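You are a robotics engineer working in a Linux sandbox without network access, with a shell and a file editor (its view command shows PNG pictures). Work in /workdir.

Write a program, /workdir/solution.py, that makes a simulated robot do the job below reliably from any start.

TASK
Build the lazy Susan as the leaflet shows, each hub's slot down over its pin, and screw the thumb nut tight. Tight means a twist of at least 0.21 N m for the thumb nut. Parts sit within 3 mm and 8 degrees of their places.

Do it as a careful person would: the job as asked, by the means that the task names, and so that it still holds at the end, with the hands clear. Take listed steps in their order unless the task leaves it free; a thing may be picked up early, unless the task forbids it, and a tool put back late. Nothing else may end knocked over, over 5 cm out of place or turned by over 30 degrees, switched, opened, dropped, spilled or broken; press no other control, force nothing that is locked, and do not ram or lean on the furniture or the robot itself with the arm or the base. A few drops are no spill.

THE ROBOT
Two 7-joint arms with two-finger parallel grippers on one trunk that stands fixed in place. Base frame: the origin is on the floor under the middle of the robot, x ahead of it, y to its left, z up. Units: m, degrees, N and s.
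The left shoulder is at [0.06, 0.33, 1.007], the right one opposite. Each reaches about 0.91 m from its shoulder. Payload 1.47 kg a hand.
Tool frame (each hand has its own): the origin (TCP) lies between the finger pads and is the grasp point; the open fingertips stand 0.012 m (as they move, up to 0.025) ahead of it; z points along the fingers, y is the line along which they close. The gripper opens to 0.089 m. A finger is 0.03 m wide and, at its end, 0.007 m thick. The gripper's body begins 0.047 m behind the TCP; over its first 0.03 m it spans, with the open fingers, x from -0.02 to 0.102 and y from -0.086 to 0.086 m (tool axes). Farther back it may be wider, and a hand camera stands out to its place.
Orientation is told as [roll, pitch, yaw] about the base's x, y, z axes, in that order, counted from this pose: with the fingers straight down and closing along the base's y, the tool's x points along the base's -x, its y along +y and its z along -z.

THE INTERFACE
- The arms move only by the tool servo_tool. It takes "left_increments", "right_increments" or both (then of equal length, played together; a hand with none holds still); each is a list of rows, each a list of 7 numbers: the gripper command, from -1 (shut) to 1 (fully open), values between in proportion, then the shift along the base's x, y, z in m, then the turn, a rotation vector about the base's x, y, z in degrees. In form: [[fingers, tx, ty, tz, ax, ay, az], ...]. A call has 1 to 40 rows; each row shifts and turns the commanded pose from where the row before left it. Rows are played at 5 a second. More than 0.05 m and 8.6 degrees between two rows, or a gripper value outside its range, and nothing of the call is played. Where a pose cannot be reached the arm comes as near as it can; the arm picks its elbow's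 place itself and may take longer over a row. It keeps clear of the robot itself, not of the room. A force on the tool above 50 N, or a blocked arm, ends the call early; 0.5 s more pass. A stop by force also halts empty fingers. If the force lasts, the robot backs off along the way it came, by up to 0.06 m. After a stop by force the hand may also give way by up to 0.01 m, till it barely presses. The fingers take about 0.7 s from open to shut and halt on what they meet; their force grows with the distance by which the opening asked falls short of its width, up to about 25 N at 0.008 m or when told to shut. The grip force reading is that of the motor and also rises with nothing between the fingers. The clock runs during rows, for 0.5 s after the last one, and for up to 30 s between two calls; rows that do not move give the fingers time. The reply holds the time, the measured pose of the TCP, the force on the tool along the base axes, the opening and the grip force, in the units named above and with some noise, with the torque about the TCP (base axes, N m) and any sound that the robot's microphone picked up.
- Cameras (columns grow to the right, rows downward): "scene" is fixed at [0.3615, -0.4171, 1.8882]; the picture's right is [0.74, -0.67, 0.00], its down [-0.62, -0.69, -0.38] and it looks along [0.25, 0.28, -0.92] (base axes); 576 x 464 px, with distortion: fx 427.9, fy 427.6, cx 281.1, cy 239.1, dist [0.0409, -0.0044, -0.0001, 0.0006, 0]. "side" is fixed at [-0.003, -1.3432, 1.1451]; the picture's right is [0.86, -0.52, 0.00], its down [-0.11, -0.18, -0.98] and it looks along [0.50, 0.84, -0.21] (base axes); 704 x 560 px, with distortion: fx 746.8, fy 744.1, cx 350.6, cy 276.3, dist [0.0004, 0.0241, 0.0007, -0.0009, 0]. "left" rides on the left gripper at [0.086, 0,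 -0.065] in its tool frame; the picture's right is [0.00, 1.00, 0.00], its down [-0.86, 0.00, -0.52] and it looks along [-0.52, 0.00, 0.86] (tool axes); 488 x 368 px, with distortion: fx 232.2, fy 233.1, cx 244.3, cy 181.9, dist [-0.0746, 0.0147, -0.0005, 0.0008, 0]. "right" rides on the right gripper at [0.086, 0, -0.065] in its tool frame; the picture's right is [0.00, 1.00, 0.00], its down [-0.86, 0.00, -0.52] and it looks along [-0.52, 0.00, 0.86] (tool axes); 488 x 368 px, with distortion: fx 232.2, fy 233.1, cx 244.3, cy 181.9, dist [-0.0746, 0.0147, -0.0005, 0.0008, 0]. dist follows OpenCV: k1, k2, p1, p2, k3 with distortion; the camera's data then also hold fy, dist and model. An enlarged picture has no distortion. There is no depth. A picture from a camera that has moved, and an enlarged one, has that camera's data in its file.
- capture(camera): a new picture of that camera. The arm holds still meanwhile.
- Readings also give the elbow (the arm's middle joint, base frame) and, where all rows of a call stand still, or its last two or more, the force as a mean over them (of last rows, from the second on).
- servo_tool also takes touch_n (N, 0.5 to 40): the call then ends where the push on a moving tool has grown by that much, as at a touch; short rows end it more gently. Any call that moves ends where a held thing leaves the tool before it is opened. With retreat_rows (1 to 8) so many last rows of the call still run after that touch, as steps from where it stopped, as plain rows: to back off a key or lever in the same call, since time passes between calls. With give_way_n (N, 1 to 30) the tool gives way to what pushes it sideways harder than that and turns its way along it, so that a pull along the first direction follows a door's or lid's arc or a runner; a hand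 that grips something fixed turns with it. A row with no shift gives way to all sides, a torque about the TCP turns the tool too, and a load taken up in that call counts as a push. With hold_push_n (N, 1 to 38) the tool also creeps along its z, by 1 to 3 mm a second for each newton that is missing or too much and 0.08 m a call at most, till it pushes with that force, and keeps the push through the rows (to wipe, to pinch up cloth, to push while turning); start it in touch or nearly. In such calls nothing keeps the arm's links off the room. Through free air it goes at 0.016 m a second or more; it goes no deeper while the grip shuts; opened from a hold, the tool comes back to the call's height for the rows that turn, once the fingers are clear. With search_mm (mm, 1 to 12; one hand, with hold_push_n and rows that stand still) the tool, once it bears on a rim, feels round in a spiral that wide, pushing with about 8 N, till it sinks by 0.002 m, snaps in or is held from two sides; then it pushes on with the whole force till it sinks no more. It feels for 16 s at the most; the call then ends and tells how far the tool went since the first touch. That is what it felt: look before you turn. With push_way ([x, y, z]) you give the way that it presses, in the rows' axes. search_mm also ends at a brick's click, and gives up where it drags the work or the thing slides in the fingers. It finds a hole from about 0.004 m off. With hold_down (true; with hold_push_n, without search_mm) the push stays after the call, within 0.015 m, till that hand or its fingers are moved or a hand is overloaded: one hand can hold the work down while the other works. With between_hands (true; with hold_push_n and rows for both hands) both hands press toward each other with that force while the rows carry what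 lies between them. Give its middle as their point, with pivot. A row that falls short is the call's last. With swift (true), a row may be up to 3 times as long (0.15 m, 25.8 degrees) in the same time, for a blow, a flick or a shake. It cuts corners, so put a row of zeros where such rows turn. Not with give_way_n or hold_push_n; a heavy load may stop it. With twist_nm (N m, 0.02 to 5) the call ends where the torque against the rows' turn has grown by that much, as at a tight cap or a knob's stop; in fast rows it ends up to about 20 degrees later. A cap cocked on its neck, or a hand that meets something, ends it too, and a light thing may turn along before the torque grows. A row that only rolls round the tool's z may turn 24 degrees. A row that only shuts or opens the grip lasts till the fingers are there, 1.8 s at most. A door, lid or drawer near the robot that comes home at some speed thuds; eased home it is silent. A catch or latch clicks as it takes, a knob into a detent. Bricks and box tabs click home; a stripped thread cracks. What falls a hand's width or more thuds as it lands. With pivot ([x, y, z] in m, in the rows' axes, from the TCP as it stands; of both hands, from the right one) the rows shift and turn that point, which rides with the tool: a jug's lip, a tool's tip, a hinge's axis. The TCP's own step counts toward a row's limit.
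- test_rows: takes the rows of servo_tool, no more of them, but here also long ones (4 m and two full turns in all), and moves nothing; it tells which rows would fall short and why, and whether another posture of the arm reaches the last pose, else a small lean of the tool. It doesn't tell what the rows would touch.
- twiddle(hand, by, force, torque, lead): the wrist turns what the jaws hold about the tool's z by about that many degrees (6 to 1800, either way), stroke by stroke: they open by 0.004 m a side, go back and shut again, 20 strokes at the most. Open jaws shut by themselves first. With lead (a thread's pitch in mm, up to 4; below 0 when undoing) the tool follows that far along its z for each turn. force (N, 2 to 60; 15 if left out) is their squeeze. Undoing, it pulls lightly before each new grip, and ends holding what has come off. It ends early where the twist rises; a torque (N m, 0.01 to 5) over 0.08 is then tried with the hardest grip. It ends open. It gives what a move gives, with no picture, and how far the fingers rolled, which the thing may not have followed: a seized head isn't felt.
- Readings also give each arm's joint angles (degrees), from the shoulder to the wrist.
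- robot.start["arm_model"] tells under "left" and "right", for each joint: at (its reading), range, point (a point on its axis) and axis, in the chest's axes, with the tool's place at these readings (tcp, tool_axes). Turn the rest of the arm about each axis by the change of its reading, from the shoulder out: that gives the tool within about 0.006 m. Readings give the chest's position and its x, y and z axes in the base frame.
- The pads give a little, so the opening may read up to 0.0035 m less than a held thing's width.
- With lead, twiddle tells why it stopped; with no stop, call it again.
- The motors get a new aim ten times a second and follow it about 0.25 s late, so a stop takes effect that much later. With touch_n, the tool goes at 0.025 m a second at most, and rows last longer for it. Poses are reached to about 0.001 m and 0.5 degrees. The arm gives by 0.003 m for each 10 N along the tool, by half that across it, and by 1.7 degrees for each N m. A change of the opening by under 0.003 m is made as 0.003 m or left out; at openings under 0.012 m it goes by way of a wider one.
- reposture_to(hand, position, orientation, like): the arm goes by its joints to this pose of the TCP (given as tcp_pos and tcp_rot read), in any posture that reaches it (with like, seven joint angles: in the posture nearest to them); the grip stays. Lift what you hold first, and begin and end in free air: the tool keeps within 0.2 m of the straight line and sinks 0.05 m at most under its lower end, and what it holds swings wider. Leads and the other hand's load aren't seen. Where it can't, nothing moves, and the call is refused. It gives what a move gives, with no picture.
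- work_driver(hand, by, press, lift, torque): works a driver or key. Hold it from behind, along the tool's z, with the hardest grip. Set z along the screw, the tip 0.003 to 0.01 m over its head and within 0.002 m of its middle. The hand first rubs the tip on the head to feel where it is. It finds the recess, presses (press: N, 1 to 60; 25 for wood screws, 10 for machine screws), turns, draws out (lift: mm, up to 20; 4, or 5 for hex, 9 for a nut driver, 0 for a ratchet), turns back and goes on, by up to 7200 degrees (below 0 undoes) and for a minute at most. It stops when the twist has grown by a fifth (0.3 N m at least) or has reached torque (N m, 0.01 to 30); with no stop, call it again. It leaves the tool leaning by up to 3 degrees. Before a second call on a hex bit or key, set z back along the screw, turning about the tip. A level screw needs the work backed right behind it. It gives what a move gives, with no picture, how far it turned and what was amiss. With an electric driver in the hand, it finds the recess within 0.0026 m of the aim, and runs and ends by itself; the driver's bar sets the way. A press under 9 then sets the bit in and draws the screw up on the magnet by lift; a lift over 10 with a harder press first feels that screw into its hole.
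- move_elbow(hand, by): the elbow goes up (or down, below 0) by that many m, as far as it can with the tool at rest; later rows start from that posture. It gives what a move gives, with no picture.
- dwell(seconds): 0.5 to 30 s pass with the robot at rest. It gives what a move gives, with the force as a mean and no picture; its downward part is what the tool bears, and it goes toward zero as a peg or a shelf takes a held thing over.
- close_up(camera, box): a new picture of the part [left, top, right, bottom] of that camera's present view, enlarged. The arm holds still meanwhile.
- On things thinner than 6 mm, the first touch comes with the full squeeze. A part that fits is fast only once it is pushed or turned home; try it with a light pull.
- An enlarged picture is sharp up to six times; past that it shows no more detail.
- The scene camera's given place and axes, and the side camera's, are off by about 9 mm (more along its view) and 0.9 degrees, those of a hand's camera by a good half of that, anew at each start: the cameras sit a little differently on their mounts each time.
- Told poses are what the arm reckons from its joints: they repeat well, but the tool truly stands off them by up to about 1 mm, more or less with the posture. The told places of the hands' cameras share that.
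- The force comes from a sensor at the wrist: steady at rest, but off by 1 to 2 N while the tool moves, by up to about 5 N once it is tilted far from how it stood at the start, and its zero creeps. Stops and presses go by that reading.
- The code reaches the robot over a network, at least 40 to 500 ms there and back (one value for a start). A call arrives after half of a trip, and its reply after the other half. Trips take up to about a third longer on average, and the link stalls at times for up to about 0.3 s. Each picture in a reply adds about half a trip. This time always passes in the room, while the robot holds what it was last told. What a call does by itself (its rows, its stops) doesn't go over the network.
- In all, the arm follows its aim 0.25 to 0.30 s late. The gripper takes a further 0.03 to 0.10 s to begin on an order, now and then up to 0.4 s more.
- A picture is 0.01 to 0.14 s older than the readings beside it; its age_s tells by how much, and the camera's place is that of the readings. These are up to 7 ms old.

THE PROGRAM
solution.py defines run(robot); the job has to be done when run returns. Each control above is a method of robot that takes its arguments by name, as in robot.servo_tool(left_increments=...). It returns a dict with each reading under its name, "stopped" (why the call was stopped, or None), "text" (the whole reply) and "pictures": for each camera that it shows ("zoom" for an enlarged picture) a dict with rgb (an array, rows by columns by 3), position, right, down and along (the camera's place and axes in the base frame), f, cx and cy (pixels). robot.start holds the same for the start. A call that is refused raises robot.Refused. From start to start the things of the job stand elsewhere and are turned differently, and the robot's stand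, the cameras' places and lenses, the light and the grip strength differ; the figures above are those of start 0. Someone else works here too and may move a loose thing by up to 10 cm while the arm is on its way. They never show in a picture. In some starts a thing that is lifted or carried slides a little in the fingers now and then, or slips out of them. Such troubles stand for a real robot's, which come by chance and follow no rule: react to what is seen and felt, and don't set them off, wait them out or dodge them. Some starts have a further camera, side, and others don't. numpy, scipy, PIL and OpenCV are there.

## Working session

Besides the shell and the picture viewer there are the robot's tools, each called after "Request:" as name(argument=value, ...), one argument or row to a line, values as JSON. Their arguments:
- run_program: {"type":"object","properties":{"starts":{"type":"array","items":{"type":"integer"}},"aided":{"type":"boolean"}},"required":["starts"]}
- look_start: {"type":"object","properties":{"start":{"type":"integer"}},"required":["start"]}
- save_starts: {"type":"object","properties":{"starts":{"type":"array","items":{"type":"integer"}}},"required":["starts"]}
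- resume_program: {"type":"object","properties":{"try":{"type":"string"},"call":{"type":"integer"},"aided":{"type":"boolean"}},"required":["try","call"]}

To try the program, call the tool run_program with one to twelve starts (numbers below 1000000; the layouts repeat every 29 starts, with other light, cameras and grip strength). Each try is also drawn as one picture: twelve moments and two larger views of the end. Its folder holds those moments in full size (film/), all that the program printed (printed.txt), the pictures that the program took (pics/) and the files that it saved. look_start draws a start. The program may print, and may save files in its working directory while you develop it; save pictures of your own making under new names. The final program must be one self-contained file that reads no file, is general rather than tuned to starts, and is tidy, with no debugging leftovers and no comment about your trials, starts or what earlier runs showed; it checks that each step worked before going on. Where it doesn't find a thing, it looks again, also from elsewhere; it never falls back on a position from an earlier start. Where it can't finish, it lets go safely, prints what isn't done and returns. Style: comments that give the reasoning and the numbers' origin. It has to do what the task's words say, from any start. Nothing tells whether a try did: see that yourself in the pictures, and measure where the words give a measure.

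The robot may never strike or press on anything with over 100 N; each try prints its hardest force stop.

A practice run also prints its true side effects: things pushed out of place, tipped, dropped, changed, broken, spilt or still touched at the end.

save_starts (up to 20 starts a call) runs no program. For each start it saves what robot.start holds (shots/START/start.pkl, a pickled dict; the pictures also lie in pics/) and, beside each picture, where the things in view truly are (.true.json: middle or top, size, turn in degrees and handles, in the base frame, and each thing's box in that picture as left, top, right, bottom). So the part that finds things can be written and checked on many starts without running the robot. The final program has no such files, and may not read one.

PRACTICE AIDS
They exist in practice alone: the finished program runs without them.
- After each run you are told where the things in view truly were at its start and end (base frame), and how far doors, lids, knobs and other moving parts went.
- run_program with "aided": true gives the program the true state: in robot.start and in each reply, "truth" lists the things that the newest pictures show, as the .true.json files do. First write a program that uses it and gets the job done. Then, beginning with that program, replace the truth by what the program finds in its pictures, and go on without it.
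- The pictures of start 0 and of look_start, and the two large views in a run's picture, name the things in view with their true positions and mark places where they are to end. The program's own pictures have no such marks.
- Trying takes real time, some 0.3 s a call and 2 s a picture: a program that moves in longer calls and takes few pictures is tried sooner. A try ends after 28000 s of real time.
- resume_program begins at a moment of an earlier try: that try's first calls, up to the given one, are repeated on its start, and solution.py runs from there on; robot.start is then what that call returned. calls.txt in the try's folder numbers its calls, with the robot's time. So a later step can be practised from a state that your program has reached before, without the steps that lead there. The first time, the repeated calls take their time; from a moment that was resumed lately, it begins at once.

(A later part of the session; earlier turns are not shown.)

```bash
cd /workdir && ls && ls dev src && wc -l src/*.py && cat build.sh && cat dev/extra.py
```

```text
build.sh
dev
mk.sh
mont.py
pics
runs
shots
solution.py
src
start0
dev:
M.pkl
M7.pkl
c.sh
c1.py
c2.py
c7.py
cal1.py
cal2.py
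cam.py
ed.py
extra.py
k1.py
kin.py
lg.sh
lib0.py
lib1.py
lib2.py
model.py
p1.py
p2.py
p3.py
pin1.py
pole1.py
q1.py
q2.py
q3.py
q4.py
q4b.py
q5.py
q6.py
q7.py
q8.py
q9.py
r1.py
s1.py
s2.py
shelf1.py
showlog.py
t.py
truth.py
v1.py
vis.py
wrap.py

src:
00_head.py
10_geometry.py
20_view.py
30_locate.py
35_spot.py
40_hand.py
45_bench.py
50_job.py
   73 src/00_head.py
   98 src/10_geometry.py
  175 src/20_view.py
  282 src/30_locate.py
  140 src/35_spot.py
  201 src/40_hand.py
  196 src/45_bench.py
  717 src/50_job.py
 1882 total
#!/bin/bash
# build.sh [dev [STOP]]
cd /workdir; cat src/*.py > solution.py
if [ "$1" = dev ]; then cat dev/wrap.py >> solution.py; echo "STOP = '$2'" >> solution.py; [ -f dev/extra.py ] && cat dev/extra.py >> solution.py; fi
python3 -m py_compile solution.py && rm -rf __pycache__; wc -l solution.py
DROP = dict(pin=0.6, hub=0.35, ring=0.35, shelf=0.25, collar=0.35, plate=0.5, nut=0.5)
```

```bash
cd /workdir && cat src/00_head.py src/10_geometry.py src/20_view.py
```

```text
"""Build the lazy Susan: pole, two tiers (pin, hub, ring, shelf, collar), pivot plate and thumb nut.

Everything is located by laying a part's known outline over the edges in the hand cameras' pictures.
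Lengths are in m and angles in degrees, except inside fits, where small turns are in radians.
"""
from collections import namedtuple
from contextlib import suppress
from functools import partial
from itertools import product

import cv2
import numpy as np
from scipy.spatial.transform import Rotation

# ---------------------------------------------------------------- the kit, as measured in close-ups

TABLE = 0.740                 # height of the table top
BASE_HALF, BASE_TOP = 0.1098, TABLE + 0.0114
SOCKET_TOP, SOCKET_R, FLANGE_R = TABLE + 0.042, 0.0189, 0.035
SLOT_HALF = (0.0043, 0.0096)              # the socket's slot; its long side lies along the base's y

# The pole's own frame: origin in the middle of its shoulder, z up the pole, x along the cross holes.
POLE_R, POLE_LENGTH = 0.0095, 0.2247      # from the shoulder to the top face
TANG_HALF, TANG_LENGTH = (0.004, 0.0093), 0.025
STUD_R, STUD_LENGTH, PITCH = 0.004, 0.0208, 0.00125
HOLE_R, HOLE_HEIGHTS = 0.0034, (0.020, 0.1355)
POLE_ON_REST = TABLE + 0.019              # height of its axis as it is laid out

PIN_R, PIN_HALF = 0.003, 0.025
PIN_ON_REST = TABLE + 0.0165
PIN_THROUGH = 0.028                       # from this depth on, a pin's tip shows behind the pole

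# radius and height are those of what the fingers take (for a shelf, its boss); bore is the hole's
# radius, bevel its lead-in; grip is how high over the part's underside the fingers' low corner goes.
Round = namedtuple("Round", "radius height bore bevel grip")
ROUND = {
    "hub": Round(0.0219, 0.022, 0.010, 0.0008, 0.005),
    "ring": Round(0.0209, 0.008, 0.010, 0.0007, 0.0018),
    "shelf": Round(0.017, 0.030, 0.010, 0.0003, 0.011),
    "collar": Round(0.0159, 0.014, 0.010, 0.0006, 0.003),
    "plate": Round(0.0269, 0.012, 0.0044, 0.0007, 0.002),
    "nut": Round(0.0158, 0.015, 0.0046, 0.0008, 0.0035),
}
TRAY_R, TRAY_HEIGHT = 0.128, 0.026        # a shelf's rim
TRAY_FLOOR = 0.004                        # the thickness of its floor
NOTCH_WIDTH = 0.007                       # the slot in a hub's underside
HUB_DROP = 0.006                          # a seated hub's underside is this far under its pin's axis

# ---------------------------------------------------------------- the gripper, in its tool frame

FULL_OPENING = 0.089
PAD_HALF, FINGER_THICKNESS = 0.0147, 0.0074
# A finger's pad, back and links as blocks: half width along x, then corners as (y, z) from the pad's tip.
FINGER_BLOCKS = [(0.0158, [(-0.0006, -0.0005), (0.008, -0.0005), (0.008, -0.04), (-0.0006, -0.04)]),
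                 (0.0158, [(0.005, -0.0185), (0.0125, -0.0185), (0.0125, -0.04), (0.005, -0.04)]),
                 (0.021, [(0.0, -0.038), (0.016, -0.038), (0.045, -0.066), (0.045, -0.07), (0.0, -0.07)])]
# Ranges along x, y and z of the body's front, the body and wrist, the box under it and the camera.
BODY_BOXES = [((-0.02, 0.04), (-0.05, 0.05), (-0.06, -0.047)), ((-0.032, 0.045), (-0.05, 0.05), (-0.24, -0.08)),
              ((-0.054, -0.04), (-0.028, 0.028), (-0.14, -0.081)), ((0.06, 0.102), (-0.04, 0.04), (-0.09, -0.052))]
CAMERA_AT = np.array([0.086, 0.0, -0.065])
CAMERA_AXES = np.array([[0.0, 1.0, 0.0], [-0.8561, 0.0, -0.5168], [-0.5168, 0.0, 0.8561]])

ORIGIN, UP = np.zeros(3), np.array([0.0, 0.0, 1.0])


def fingertip(opening):
    """How far the tips stand ahead of the TCP: they swing on 55 mm links, from 12 mm (open) to 25 mm."""
    return np.sqrt(0.055 ** 2 - (opening / 2 - 0.009) ** 2) - 0.030


def low_corner(opening):
    """The pads' corner that is lowest with the camera on top."""
    return np.array([-PAD_HALF, 0, fingertip(opening)])

# ---------------------------------------------------------------- geometry

def unit(v):
    return np.asarray(v, float) / np.linalg.norm(v)


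def rotation(vector):
    """Rotation matrix of a rotation vector in radians."""
    angle = np.linalg.norm(vector)
    if angle < 1e-12:
        return np.eye(3)
    x, y, z = np.asarray(vector) / angle
    k = np.array([[0, -z, y], [z, 0, -x], [-y, x, 0]])
    return np.eye(3) + np.sin(angle) * k + (1 - np.cos(angle)) * k @ k


def about(axis, degrees):
    return rotation(np.radians(degrees) * unit(axis))


def yawed(degrees):
    return about(UP, degrees)


def turn_of(matrix):
    """Rotation vector in degrees."""
    return Rotation.from_matrix(matrix).as_rotvec(degrees=True)


def swing(a, b):
    """The least rotation that takes direction a to direction b."""
    axis = np.cross(unit(a), unit(b))
    sine = np.linalg.norm(axis)
    return rotation(axis / sine * np.arctan2(sine, unit(a) @ unit(b))) if sine > 1e-9 else np.eye(3)


def heading(degrees):
    return yawed(degrees)[:, 0]


def azimuth(v):
    return float(np.degrees(np.arctan2(v[1], v[0])))


def wrap(degrees, period=360):
    return (degrees + period / 2) % period - period / 2


def at_height(p, z):
    return np.array([p[0], p[1], z])


def apart(a, b):
    """The distance between two places on the map."""
    return np.hypot(a[0] - b[0], a[1] - b[1])


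def tool(towards, pitch=60):
    """Tool axes with the camera on top and the fingers tipped up from straight down by pitch."""
    s, c = np.sin(np.radians(pitch)), np.cos(np.radians(pitch))
    return yawed(towards) @ np.array([[c, 0, s], [0, -1, 0], [s, 0, -c]])


# An outline is an array of shape (2, n, 3): n points on a thing's edges, and the edges' directions.

def segment(a, b, n):
    a, b = np.asarray(a, float), np.asarray(b, float)
    steps = (np.arange(n)[:, None] + 0.5) / n
    return np.array([a + steps * (b - a), np.tile(unit(b - a), (n, 1))])


def arc(radius, z, n, middle=0.0, half=np.pi):
    a = middle + half * (2 * (np.arange(n) + 0.5) / n - 1)
    return np.array([np.c_[radius * np.cos(a), radius * np.sin(a), np.full(n, z)],
                     np.c_[-np.sin(a), np.cos(a), np.zeros(n)]])


def rectangle(half_x, half_y, z, n):
    corners = np.array([[half_x, half_y, z], [-half_x, half_y, z], [-half_x, -half_y, z], [half_x, -half_y, z]])
    return join(*[segment(0.9 * a + 0.1 * b, 0.1 * a + 0.9 * b, n) for a, b in zip(corners, np.roll(corners, 1, 0))])


def flanks(eye, radius, z0, z1, n):
    """The two lines that bound a cylinder round the z axis, as seen from eye."""
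    middle, half = np.arctan2(eye[1], eye[0]), np.arccos(min(radius / np.hypot(eye[0], eye[1]), 1))
    sides = [radius * np.array([np.cos(a), np.sin(a), 0]) for a in (middle - half, middle + half)]
    return join(*[segment(side + z0 * UP, side + z1 * UP, n) for side in sides])


def join(*outlines):
    return np.concatenate(outlines, axis=1)


def placed(outline, origin, axes=np.eye(3)):
    points, directions = outline @ axes.T
    return np.array([points + origin, directions])


# ---------------------------------------------------------------- pictures

def edge_field(image, sigma):
    """Each pixel's edge direction as (cos, sin) of the doubled angle, so that light on dark counts like
    dark on light. Its length nears 1 from a step of some 10 grey levels on, whatever the exposure."""
    smooth = cv2.GaussianBlur(image, (0, 0), sigma)
    gx, gy = (cv2.Sobel(smooth, cv2.CV_32F, dx, 1 - dx, scale=sigma / 8) for dx in (1, 0))
    xx, yy, xy = (gx * gx).mean(2), (gy * gy).mean(2), (gx * gy).mean(2)
    return np.array([xx - yy, 2 * xy]) / (xx + yy + 2.5 ** 2)


Edges = namedtuple("Edges", "pixels across weight visible")


class View:
    """One picture of a hand's camera, with the tool's pose and the fingers' opening at that moment.

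    mount is what the camera's given data are off by: shift and turn in tool axes, and focal scale.
    """

    def __init__(self, picture, opening, mount):
        self.image = picture["rgb"].astype(np.float32)
        self.smooth = cv2.GaussianBlur(self.image, (0, 0), 0.8)
        self.size = np.array(self.image.shape[1::-1])
        self.given_focal = np.array([picture["f"], picture.get("fy", picture["f"])])
        self.centre = np.array([picture["cx"], picture["cy"]]) - 0.5   # given from the first pixel's corner
        self.lens = np.array(picture.get("dist", np.zeros(5)), float)
        u, _, v = np.linalg.svd(np.array([picture["right"], picture["down"], picture["along"]], float))
        self.tool_axes = (u @ v).T @ CAMERA_AXES
        self.tcp = np.array(picture["position"]) - self.tool_axes @ CAMERA_AT
        self.opening = opening
        self.fields = {}
        self.set_mount(mount)
        self.clear = np.pad(np.ones(self.size[::-1] - 6, np.uint8), 3)
        self.hide_finger(self, 1)
        self.hide_finger(self, -1)

    def set_mount(self, mount):
        self.eye = self.tcp + self.tool_axes @ (CAMERA_AT + mount[:3])
        self.axes = CAMERA_AXES @ rotation(mount[3:6]).T @ self.tool_axes.T
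        self.focal = self.given_focal * (1 + mount[6])

    def project(self, points):
        q = (np.asarray(points) - self.eye) @ self.axes.T
        depth = np.maximum(q[..., 2], 1e-3)
        x, y = q[..., 0] / depth, q[..., 1] / depth
        k1, k2, p1, p2, k3 = self.lens
        r2 = x * x + y * y
        k = 1 + r2 * (k1 + r2 * (k2 + r2 * k3))
        bent = [x * k + 2 * p1 * x * y + p2 * (r2 + 2 * x * x), y * k + p1 * (r2 + 2 * y * y) + 2 * p2 * x * y]
        return np.stack(bent, -1) * self.focal + self.centre

    def pixels(self, length, point):
        """How many pixels a length spans at that point."""
        return length * self.focal[0] / max((point - self.eye) @ self.axes[2], 0.01)

    def behind(self, point, z):
        """The place at the height z that is seen where point is."""
        return self.eye + (point - self.eye) * (z - self.eye[2]) / (point[2] - self.eye[2])

    def hide(self, corners):
        """Mark where a convex body is in the picture, so that its edges are not taken for a part's."""
        pixels = np.clip(self.project(corners), -5000, 5000)
        cv2.fillConvexPoly(self.clear, cv2.convexHull(pixels.round().astype(np.int32)), 0)

    def hide_finger(self, owner, side):
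        """owner is a view of the hand to which the finger belongs."""
        tip, w = fingertip(owner.opening), owner.opening / 2
        for half, section in FINGER_BLOCKS:
            corners = np.array([[x, side * (w + y), tip + z] for x in (half, -half) for y, z in section])
            self.hide(corners @ owner.tool_axes.T + owner.tcp)

    def lookup(self, array, pixels):
        index = np.clip(pixels.round(), 0, self.size - 1).astype(int)
        return array[..., index[..., 1], index[..., 0]]

    def colours(self, pixels):
        flat = np.clip(pixels, -9, 9999).astype(np.float32).reshape(len(pixels), -1, 2)
        found = cv2.remap(self.smooth, flat[..., 0], flat[..., 1], cv2.INTER_LINEAR, borderMode=cv2.BORDER_REPLICATE)
        return found.reshape(*pixels.shape[:-1], 3)

    def table_colour(self):
        """Most things are greyer than the brown table, and the tan board is brighter."""
        points = np.stack(np.meshgrid(*np.linspace(AREA[0], AREA[1], 120).T, [TABLE]), -1).reshape(-1, 3)
        rays, pixels = points - self.eye, self.project(points)
        seen = (rays @ self.axes[2] > 0.5 * np.linalg.norm(rays, axis=1)) & (self.lookup(self.clear, pixels) > 0)
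        colours = self.colours(pixels[seen]) + 1 if seen.sum() > 20 else self.smooth.reshape(-1, 3) + 1
        redness = colours[:, 0] / colours[:, 2]
        brown = colours[redness >= 0.8 * np.percentile(redness, 80)]
        return np.median(brown[brown.sum(1) <= np.percentile(brown.sum(1), 60)], 0)

    def trace(self, outline):
        """An outline's pixels, and the unit vectors along it in the picture."""
        pixels = self.project(outline[0])
        along = self.project(outline[0] + 1e-4 * outline[1]) - pixels
        return pixels, along / (np.linalg.norm(along, axis=1)[:, None] + 1e-12)

    def search(self, outline, reach, step):
        """Slide an outline over the picture, by up to reach in steps of step (both in m at its
        distance): the best shift in pixels, and its score, which is near 1 where edges run along
        all that is seen of it and near 0 on mere texture."""
        stride = max(1, round(self.pixels(step, outline[0].mean(0))))
        if stride not in self.fields:
            self.fields[stride] = edge_field(self.image, max(0.8, 0.7 * stride))
        steps = max(1, round(self.pixels(reach, outline[0].mean(0)) / stride))
        shifts = np.mgrid[-steps:steps + 1, -steps:steps + 1].reshape(2, -1).T
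        pixels, along = self.trace(outline)
        wanted = np.array([along[:, 1] ** 2 - along[:, 0] ** 2, -2 * along[:, 0] * along[:, 1]])
        moved = pixels + stride * shifts[:, None]
        clear = self.lookup(self.clear, moved)
        scores = ((self.lookup(self.fields[stride], moved) * wanted[:, None]).sum(0) * clear).sum(1)
        # Of two like matches the nearer one wins.
        scores *= (1 - 0.1 * (shifts ** 2).sum(1) / steps ** 2) / np.maximum(clear.sum(1), 0.6 * len(pixels))
        return stride * shifts[scores.argmax()], scores.max()

    def edges(self, outline, reach, shift=0):
        """For each point of an outline, the nearest clear edge within reach pixels across it."""
        pixels, along = self.trace(outline)
        pixels = pixels + shift
        across = np.c_[along[:, 1], -along[:, 0]]
        offsets = np.arange(-reach - 1.5, reach + 1.51, 0.5)
        patch = (pixels[:, None, None] + offsets[:, None, None] * across[:, None, None]
                 + np.arange(-2, 3)[:, None] * along[:, None, None])
        profile = self.colours(patch).mean(2)
        slope = np.linalg.norm(profile[:, 2:] - profile[:, :-2], axis=2)
        before, here, after, offsets = slope[:, :-2], slope[:, 1:-1], slope[:, 2:], offsets[2:-2]
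        merit = ((here >= after) & (here > before)) * np.minimum(here, 25)
        merit = merit * np.exp(-0.5 * (offsets / (0.8 * reach + 0.5)) ** 2)
        best = (np.arange(len(pixels)), merit.argmax(1))
        a, b, c = before[best], here[best], after[best]
        found = pixels + across * (offsets[best[1]] + 0.25 * (a - c) / np.minimum(a - 2 * b + c, -1e-6))[:, None]
        visible = self.lookup(self.clear, pixels) * self.lookup(self.clear, found)
        return Edges(found, across, visible * (merit[best] > 1.5) * np.minimum(b / 8, 1), visible)


def locate(views, model, starts, spread, reach, step=0.0007, drift=0.0):
    """Adjust a model's numbers till its outlines, model(numbers, view), lie on the edges in all views.

    Of the starts the one is taken whose outlines are best found within reach (m); spread tells how far
    each number may be from it, and drift how far the later views' places may be off against the first's.
    Returns the numbers and, for each outline, the least share of it that has an edge in a view.
    """
    tried = [[view.search(outline, reach, step) for view in views for outline in model(np.array(start, float), view)]
             for start in starts]
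    best = int(np.argmax([sum(score for _, score in found) for found in tried]))
    start, n = np.array(starts[best], float), len(spread)
    shifts, change = [shift for shift, _ in tried[best]], np.zeros(n + 3 * (len(views) - 1))

    def outlines(change):
        offsets = np.r_[0, 0, 0, drift * change[n:]].reshape(-1, 3)
        return ((view, placed(outline, offset)) for view, offset in zip(views, offsets)
                for outline in model(start + change[:n] * spread, view))

    def misfits(change):
        return np.concatenate([((view.project(outline[0]) - e.pixels) * e.across).sum(1)
                               for (view, outline), e in zip(outlines(change), edges)])

    for band in (5, 5, 3, 2, 2):
        edges = [view.edges(outline, band, shift) for (view, outline), shift in zip(outlines(change), shifts)]
        weight = np.concatenate([e.weight for e in edges]) ** 2
        misfit = misfits(change)
        slopes = np.array([(misfits(change + 0.01 * one) - misfit) / 0.01 for one in np.eye(len(change))]).T
        before = change
        # Least squares in which far edges count less and less: some belong to reflections or other
        # things. Neighbouring points err alike, so the start is given the weight of four of them.
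        for noise in (20, 5, 2, 1, 1) if np.any(shifts) else [band / 4] * 4:
            trusted = slopes.T * weight / (noise ** 2 + (misfit + slopes @ (change - before)) ** 2)
            prior = 4 / max(noise, 1) ** 2 * np.eye(len(change))
            change = np.linalg.solve(trusted @ slopes + prior, trusted @ (slopes @ before - misfit))
        shifts = np.zeros((len(shifts), 2))
    fits = np.split((np.abs(misfits(change)) < 1.5) & (weight > 0.06), np.cumsum([len(e.weight) for e in edges])[:-1])
    shares = [fit.sum() / max(e.visible.sum(), 0.5 * len(fit)) for fit, e in zip(fits, edges)]
    return start + change[:n] * spread, np.reshape(shares, (len(views), -1)).min(0)
```

```bash
cd /workdir && cat src/40_hand.py src/45_bench.py
```

```text
# ---------------------------------------------------------------- arms and hands

class Unfinished(Exception):
    """The job cannot go on; the text tells why."""


class Mishap(Exception):
    """A step went wrong in a way that a new attempt may mend."""


class Slipped(Mishap):
    def __init__(self, kind, place):
        super().__init__(f"the {kind} slipped out of the fingers")
        self.place = place


class Arm:
    """An arm's kinematics, to tell which poses it reaches and in which posture."""

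    def __init__(self, start, side):
        model, chest = start["arm_model"][side], np.array(start["chest position"])
        self.readings, self.limits = np.array(model["at"]), np.array(model["range"])
        self.points, self.directions = np.array(model["point"]) + chest, np.array(model["axis"])
        self.tcp, self.axes = np.array(model["tcp"]) + chest, np.array(model["tool_axes"]).T
        self.shoulder = self.points[0]

    def solve(self, tcp, axes, seed):
        """Joint angles near seed that reach a pose (damped Newton steps), or None."""
        joints = np.array(seed, float)
        for _ in range(60):
            turn, shift, points, directions = np.eye(3), np.zeros(3), [], []
            for point, direction, change in zip(self.points, self.directions, joints - self.readings):
                points.append(turn @ point + shift)
                directions.append(turn @ direction)
                own = about(direction, change)
                turn, shift = turn @ own, shift + turn @ (point - own @ point)
            here = turn @ self.tcp + shift
            error = np.r_[tcp - here, 0.3 * np.radians(turn_of(axes @ (turn @ self.axes).T))]
            if np.linalg.norm(error) < 3e-4:
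                return joints
            slopes = np.r_[np.cross(directions, here - points).T, 0.3 * np.transpose(directions)]
            step = np.degrees(slopes.T @ np.linalg.solve(slopes @ slopes.T + 1e-4 * np.eye(6), error))
            joints = np.clip(joints + step * min(1, 20 / np.abs(step).max()), *(self.limits + [2, -2]).T)
        return None


def line(start, end, point=ORIGIN, step=0.04, turn=8.0):
    """Poses (tcp, axes), one a row, that lead a point of the tool straight from one pose to another."""
    (a, a_axes), (b, b_axes) = start, end
    whole = turn_of(b_axes @ a_axes.T)
    a, b = a + a_axes @ point, b + b_axes @ point
    n = int(max(np.linalg.norm(b - a) / step, np.linalg.norm(whole) / turn)) + 1
    turned = [rotation(np.radians(whole) * (i + 1) / n) @ a_axes for i in range(n)]
    return [(a + (b - a) * (i + 1) / n - axes @ point, axes) for i, axes in enumerate(turned)]


# What a hand holds: its place and axes in the tool frame, and the opening that it was taken with.
Load = namedtuple("Load", "kind place axes width")

# The robot's [roll, pitch, yaw] count from these tool axes.
FINGERS_DOWN = np.diag([-1.0, 1.0, -1.0])

# Elbow up and the wrist bent forward: from here the arm reaches both the table and the pole's top.
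ELBOW_UP = (0, 25, 0, 140, 0, -50, 0)


class Hand:
    """One hand. Each move is reckoned from the pose last read, so a stop leaves no error behind."""

    def __init__(self, robot, side):
        self.robot, self.side, self.sign = robot, side, 1 if side == "left" else -1
        self.arm = Arm(robot.start, side)
        self.home = np.array([0.55, 0.38 * self.sign - 0.06, 0.89])
        self.mount = np.zeros(7)
        self.order = FULL_OPENING
        self.load = None
        self.read(robot.start)

    def read(self, reply):
        self.tcp, self.force, self.moment, self.joints = (
            np.array(reply[f"{self.side}_{name}"]) for name in ("tcp_pos", "ft_force", "moment", "joint angles"))
        self.axes = Rotation.from_euler("xyz", reply[f"{self.side}_tcp_rot"], degrees=True).as_matrix() @ FINGERS_DOWN
        self.opening, self.stopped = reply[f"{self.side}_opening"], reply.get("stopped")
        if self.load and self.opening < self.load.width - 0.004:
            load, self.load = self.load, None
            raise Slipped(load.kind, self.at(load.place))

    @property
    def pose(self):
        return self.tcp, self.axes

    @property
    def astray(self):
        """Far from ELBOW_UP. Rows that pass near a straight wrist swing the elbow out, and may flip the wrist."""
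        return abs(self.joints[2]) > 40 or abs(self.joints[4]) > 90 or self.joints[5] > 20

    def at(self, point):
        """Where a point of the tool frame is."""
        return self.tcp + self.axes @ point

    def facing(self, place):
        """The azimuth from the shoulder to a place: the way of pointing that suits the arm best."""
        return azimuth(place - self.arm.shoulder)

    def reaches(self, tcp, axes, seed=ELBOW_UP):
        """With the elbow bent by 50 degrees, there are some 2 cm to spare."""
        joints = self.arm.solve(tcp, axes, seed)
        return joints is not None and joints[3] > 50

    def play(self, poses, settle=2, **options):
        """Pass through poses, then stand for some rows: the arm runs 0.3 s late and pictures need it at rest."""
        fingers = min(2 * self.order / FULL_OPENING - 1, 1)
        rows = [[fingers, *(b - a), *turn_of(b_axes @ a_axes.T)] for (a, a_axes), (b, b_axes) in zip([self.pose] + poses, poses)]
        rows += [[fingers, 0, 0, 0, 0, 0, 0]] * settle
        for first in range(0, len(rows), 40):
            self.read(self.robot.servo_tool(**{self.side + "_increments": np.array(rows[first:first + 40]).tolist()}, **options))
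            if self.stopped:
                break

    def is_at(self, tcp, axes):
        return np.linalg.norm(self.tcp - tcp) < 0.004 and np.linalg.norm(turn_of(axes @ self.axes.T)) < 2

    def go(self, place, axes=None, point=ORIGIN, step=0.04):
        """Bring a point of the tool straight to a place, through free air."""
        axes = self.axes if axes is None else axes
        goal = place - axes @ point, axes
        for _ in range(3):
            self.play(line(self.pose, goal, point, step))
            if self.stopped:
                raise Mishap(f"the {self.side} arm was stopped: {self.stopped}")
            if self.is_at(*goal):
                return
            self.lift_elbow()
        raise Mishap(f"the {self.side} arm does not reach {np.round(goal[0], 2)}")

    def shift(self, by, step=0.04):
        self.go(self.tcp + by, step=step)

    def aim(self, place, axes=None, point=ORIGIN):
        """Like go, but as exactly as the motors' 1 mm steps allow."""
        axes = self.axes if axes is None else axes
        for _ in range(3):
            self.go(place, axes, point, 0.01)
            if np.abs(self.at(point) - place).max() < 0.0006:
                break

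    def feel(self, place, force, point=ORIGIN, step=0.003):
        """Bring a point towards a place till the tool is pushed back by force; tell how far it fell short."""
        way = unit(place - self.at(point))
        self.play(line(self.pose, (place - self.axes @ point, self.axes), step=step), touch_n=force)
        return (place - self.at(point)) @ way

    def lift_elbow(self):
        self.read(self.robot.move_elbow(hand=self.side, by=0.3))

    def reposture(self, tcp, axes, seed):
        joints = self.arm.solve(tcp, axes, seed)
        if joints is None:
            raise Mishap(f"the {self.side} arm does not reach {np.round(tcp, 2)}")
        angles = Rotation.from_matrix(axes @ FINGERS_DOWN).as_euler("xyz", degrees=True)
        try:
            self.read(self.robot.reposture_to(hand=self.side, position=tcp.tolist(), orientation=angles.tolist(), like=joints.tolist()))
        except self.robot.Refused as refusal:
            raise Mishap(refusal) from refusal

    def set_fingers(self, opening):
        self.order = opening
        self.play([], 3)

    def grasp(self, kind, place, axes, width):
        """Shut on a thing with this place, axes and width. The pads centre it, and give by up to 3.5 mm."""
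        self.set_fingers(0)
        if not width - 0.0036 < self.opening < width + 0.002:
            self.set_fingers(width + 0.016)
            raise Mishap(f"the fingers did not shut on the {kind}")
        self.load = Load(kind, self.axes.T @ (place - self.tcp) * [1, 0, 1], self.axes.T @ axes, self.opening)

    def release(self, room=0.016):
        width, self.load = self.load.width, None
        self.set_fingers(width + room)

    def held(self):
        """Place and axes of what the hand holds."""
        return self.at(self.load.place), self.axes @ self.load.axes

    def saw_held(self, place, axes):
        self.load = self.load._replace(place=self.axes.T @ (place - self.tcp), axes=self.axes.T @ axes)

    def look(self, place=None, half=None):
        """The camera's whole picture, or an enlarged one that shows half (m) above and below a place."""
        if place is None:
            return View(self.robot.capture(camera=self.side)["pictures"][self.side], self.opening, self.mount)
        camera = self.robot.start["pictures"][self.side]
        size = np.array(camera["rgb"].shape[1::-1])
        q = CAMERA_AXES @ (self.axes.T @ (place - self.tcp) - CAMERA_AT - self.mount[:3])
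        reach = size * min(half * camera["f"] / q[2] / size[1], 0.45)
        middle = np.clip(camera["f"] * q[:2] / q[2] + [camera["cx"], camera["cy"]], reach, size - reach)
        reply = self.robot.close_up(camera=self.side, box=np.r_[middle - reach, middle + reach].tolist())
        return View(reply["pictures"]["zoom"], self.opening, self.mount)


# ---------------------------------------------------------------- what lies where, and ways round it

# A box with half sizes (x, y) about its centre, turned by yaw and padded by radius, between two heights.
# A round one may be hollow within a smaller radius.
Block = namedtuple("Block", "centre yaw half radius low high hollow", defaults=[-1])

SMALL_PARTS = ("pin", *COLOUR)
TABLE_TOP = Block(ORIGIN, 0, (2, 2), 0, 0, TABLE)
LEAFLET = Block(np.array([1.15, 0.25, 0]), 0, (0.2, 0.3), 0, 0, 1.02)


def drum(centre, radius, low, high):
    return Block(centre, 0, (0, 0), radius, low, high)


def block_of(thing):
    """The room that a loose thing takes up, with the rest that a pin or the pole lies on."""
    if thing.kind == "pin":
        return Block(thing.place, thing.yaw, (PIN_HALF, 0.015), 0, TABLE, thing.place[2] + 0.004)
    if thing.kind == "pole":
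        return Block(thing.place, thing.yaw, (0.125, 0), 0.016, TABLE, thing.place[2] + POLE_R)
    radius = TRAY_R if thing.kind == "shelf" else ROUND[thing.kind].radius
    return drum(thing.place, radius, TABLE, thing.place[2] + ROUND[thing.kind].height)


def corners_of(block):
    """Points round a block's top and bottom."""
    rim = arc(1, 0, 24)[0]
    rim = (block.radius * rim + np.sign(rim) * [*block.half, 0]) @ yawed(block.yaw).T
    return np.vstack([rim + at_height(block.centre, z) for z in (block.low, block.high)])


def hand_shape(opening, load=None):
    """Points of the gripper and of a large load, in the tool frame and some 25 mm apart at most."""
    tip, w = fingertip(opening), opening / 2
    back = [(0, 0), (0.0074, 0), (0.0074, -0.01), (0.0125, -0.0185), (0.016, -0.038), (0.03, -0.052), (0.045, -0.066)]
    points = [[[x, side * (w + y), tip + z] for x in (-PAD_HALF, 0, PAD_HALF) for side in (1, -1) for y, z in back]]
    for box in BODY_BOXES:
        steps = [np.linspace(low, high, int((high - low) / 0.03) + 2) for low, high in box]
        points.append(np.stack(np.meshgrid(*steps), -1).reshape(-1, 3))
    if load and load.kind == "shelf":
        tray = join(arc(TRAY_R, TRAY_HEIGHT, 36), *[arc(r, 0, round(280 * r)) for r in np.linspace(0.025, TRAY_R, 5)])
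        points.append(placed(tray, load.place, load.axes)[0])
    elif load and load.kind == "pole":
        points.append(placed(segment(-TANG_LENGTH * UP, (POLE_LENGTH + STUD_LENGTH) * UP, 20), load.place, load.axes)[0])
    return np.vstack(points)


def beside(block, points):
    """How far points lie outside a block on the map."""
    out = np.abs((points - block.centre) @ yawed(block.yaw))[..., :2] - block.half
    from_box = np.linalg.norm(np.maximum(out, 0), axis=-1) + np.minimum(out.max(-1), 0)
    return np.maximum(from_box - block.radius, block.hollow - from_box)


def clearance(shape, poses, blocks):
    """For each pose, how far a shape stays from the nearest block."""
    points = np.array([tcp + shape @ axes.T for tcp, axes in poses])
    z = points[..., 2]
    return np.min([np.max([beside(b, points), b.low - z, z - b.high], 0).min(1) for b in blocks], 0)


class Bench:
    """The map of the table. Things may be moved unseen, so it only tells where to look first."""

    def __init__(self):
        self.things = []                # loose parts
        self.rests, self.stack = [], []  # blocks: empty rests, and what has been built
        self.socket, self.yaw = None, 0.0
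        self.top = None                 # the middle of the pole's top face

    def base_blocks(self):
        if self.socket is None:
            return []
        board = Block(self.socket, self.yaw, (BASE_HALF, BASE_HALF), 0.003, TABLE, BASE_TOP)
        return [board, drum(self.socket, SOCKET_R, TABLE, SOCKET_TOP), *[b._replace(centre=self.socket) for b in self.stack]]

    def blocks(self):
        return [LEAFLET, *self.base_blocks(), *self.rests, *map(block_of, self.things)]

    def blocks_round(self, thing):
        """What the fingers have to keep clear of in taking a thing. Of a tray that it lies in, only
        the rim and the boss count, and nothing else that it lies on."""
        blocks = []
        for b in [LEAFLET, *self.base_blocks(), *self.rests, *[block_of(t) for t in self.things if t is not thing]]:
            if beside(b, thing.place) > 0.005 or b.low > thing.place[2] + 0.002:
                blocks.append(b)
            elif b.radius == TRAY_R:
                blocks += [b._replace(hollow=TRAY_R - 0.006), b._replace(radius=ROUND["shelf"].radius)]
        return blocks

    def floors(self):
        """The board and the trays, on which a part may come down, as blocks that end at their floors."""
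        return self.base_blocks()[:1] + [b._replace(high=b.low + TRAY_FLOOR) for b in self.blocks() if b.radius == TRAY_R]

    def floor_under(self, place):
        return max([TABLE] + [f.high for f in self.floors() if beside(f, place) < 0 and f.high < place[2] + 0.002])

    @property
    def has_shelf(self):
        return any(block.radius == TRAY_R for block in self.stack)

    def over_pole(self, place):
        return self.top is not None and apart(place, self.top) < 0.02

    def free_place(self, near):
        """A place on the table, near a given one, with room for a small part and the fingers."""
        places = near + np.mgrid[-0.05:0.11:0.02, -0.16:0.17:0.02, 0:1].reshape(3, -1).T
        room = np.min([beside(block, places) for block in self.blocks()], 0)
        return places[np.argmax(np.minimum(room, 0.06) - 0.05 * np.linalg.norm(places - near, axis=1))]

    def enter(self, found):
        """Add sightings, each in place of the worse and older ones at its place."""
        kept = []
        for thing in sorted(found, key=lambda t: -t.score) + self.things:
            large = thing.kind in ("shelf", "pole")
            if all(apart(thing.place, t.place) > (0.15 if large and t.kind == thing.kind else 0.03) for t in kept):
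                kept.append(thing)
        self.things = kept

    def see_base(self, view):
        """From afar it is found only to 5 mm, so what is known stays unless it has clearly moved."""
        found = spot(view, "base")
        if found and (self.socket is None or apart(found[0].place, self.socket) > 0.008):
            self.socket, self.yaw = found[0].place, found[0].yaw
            if self.top is not None:
                self.top = at_height(self.socket, self.top[2])
        return bool(found)

    def update(self, view, kinds, sought=None):
        """Enter the things of these kinds that a picture shows on the table, and return them. The base and
        the shelves are masked first, since their edges and bosses resemble the smaller parts; on them,
        only the sought kind is looked for."""
        raised = [t for floor in self.floors() if sought in SMALL_PARTS for t in spot(view, sought, floor.high)
                  if beside(floor, t.place) < 0.01 and apart(t.place, floor.centre) > 0.03]
        for block in self.base_blocks():
            view.hide(corners_of(block))
        shelves = spot(view, "shelf") if "shelf" in kinds else []
        self.enter(shelves)
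        for shelf in self.all("shelf"):
            view.hide(corners_of(block_of(shelf)))
        others = raised + [t for kind in kinds - {"shelf"} for t in spot(view, kind)]
        self.enter(others)
        return [t for t in self.things if any(t is s for s in shelves + others)]

    def all(self, kind):
        return [t for t in self.things if t.kind == kind]

    def forget(self, thing):
        self.things = [t for t in self.things if t is not thing]

    def route(self, hand, goal):
        """Poses that lead a hand to a goal pose 2 cm clear of everything: straight, or by up to two corners."""
        shape, blocks = hand_shape(max(hand.opening, hand.order), hand.load), self.blocks() + [TABLE_TOP]
        ends = [hand.pose, goal]

        def room(poses):
            # Near the shoulder and high up, the upper arm stands upright and the elbow may swing anywhere.
            out = np.array([tcp for tcp, _ in poses]) - hand.arm.shoulder
            return np.minimum(clearance(shape, poses, blocks), np.hypot(out[:, 0], out[:, 1]) - 0.8 * out[:, 2] - 0.555)

        def slack(a, b):
            poses = line(a, b, step=0.015)
            # Near either end no more room is asked for than there is.
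            asked = [min(0.02, *[there - 0.002 + 0.2 * np.linalg.norm(tcp - end[0]) for end, there in zip(ends, at_ends)])
                     for tcp, _ in poses]
            return (room(poses) - asked).min()

        def corners(tcp, axes):
            highest = max(hand.tcp[2], goal[0][2]) + 0.015
            places = [at_height(tcp - back * heading(azimuth(axes[:, 2])), z) for back in (0, 0.06, 0.12)
                      for z in (tcp[2], tcp[2] + 0.03, tcp[2] + 0.07, highest)]
            if self.socket is not None:
                places += [at_height(self.socket + r * heading(hand.sign * a), z) for r in (0.2, 0.3)
                           for a in (75, 100, 135, 170) for z in (0.88, highest)]
            return [(place, axes) for place in places]

        def length(pair):
            places = np.array([hand.tcp, pair[0][1][0], pair[1][1][0], goal[0]])
            legs = np.linalg.norm(np.diff(places, axis=0), axis=1)
            return legs.sum() + 0.03 * (legs > 0.001).sum()

        at_ends = room(ends)
        firsts = [(slack(hand.pose, corner), corner) for corner in corners(*hand.pose)]
        lasts = [(slack(corner, goal), corner) for corner in corners(*goal)]
        best, way = -0.008, None
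        for (first, a), (last, b) in sorted(product(firsts, lasts), key=length):
            if min(first, last) > best and (worst := min(first, last, slack(a, b))) > best:
                best, way = worst, [a, b, goal]
                if best >= 0:
                    break
        if way is None:
            raise Mishap(f"no free way for the {hand.side} hand")
        return way
```

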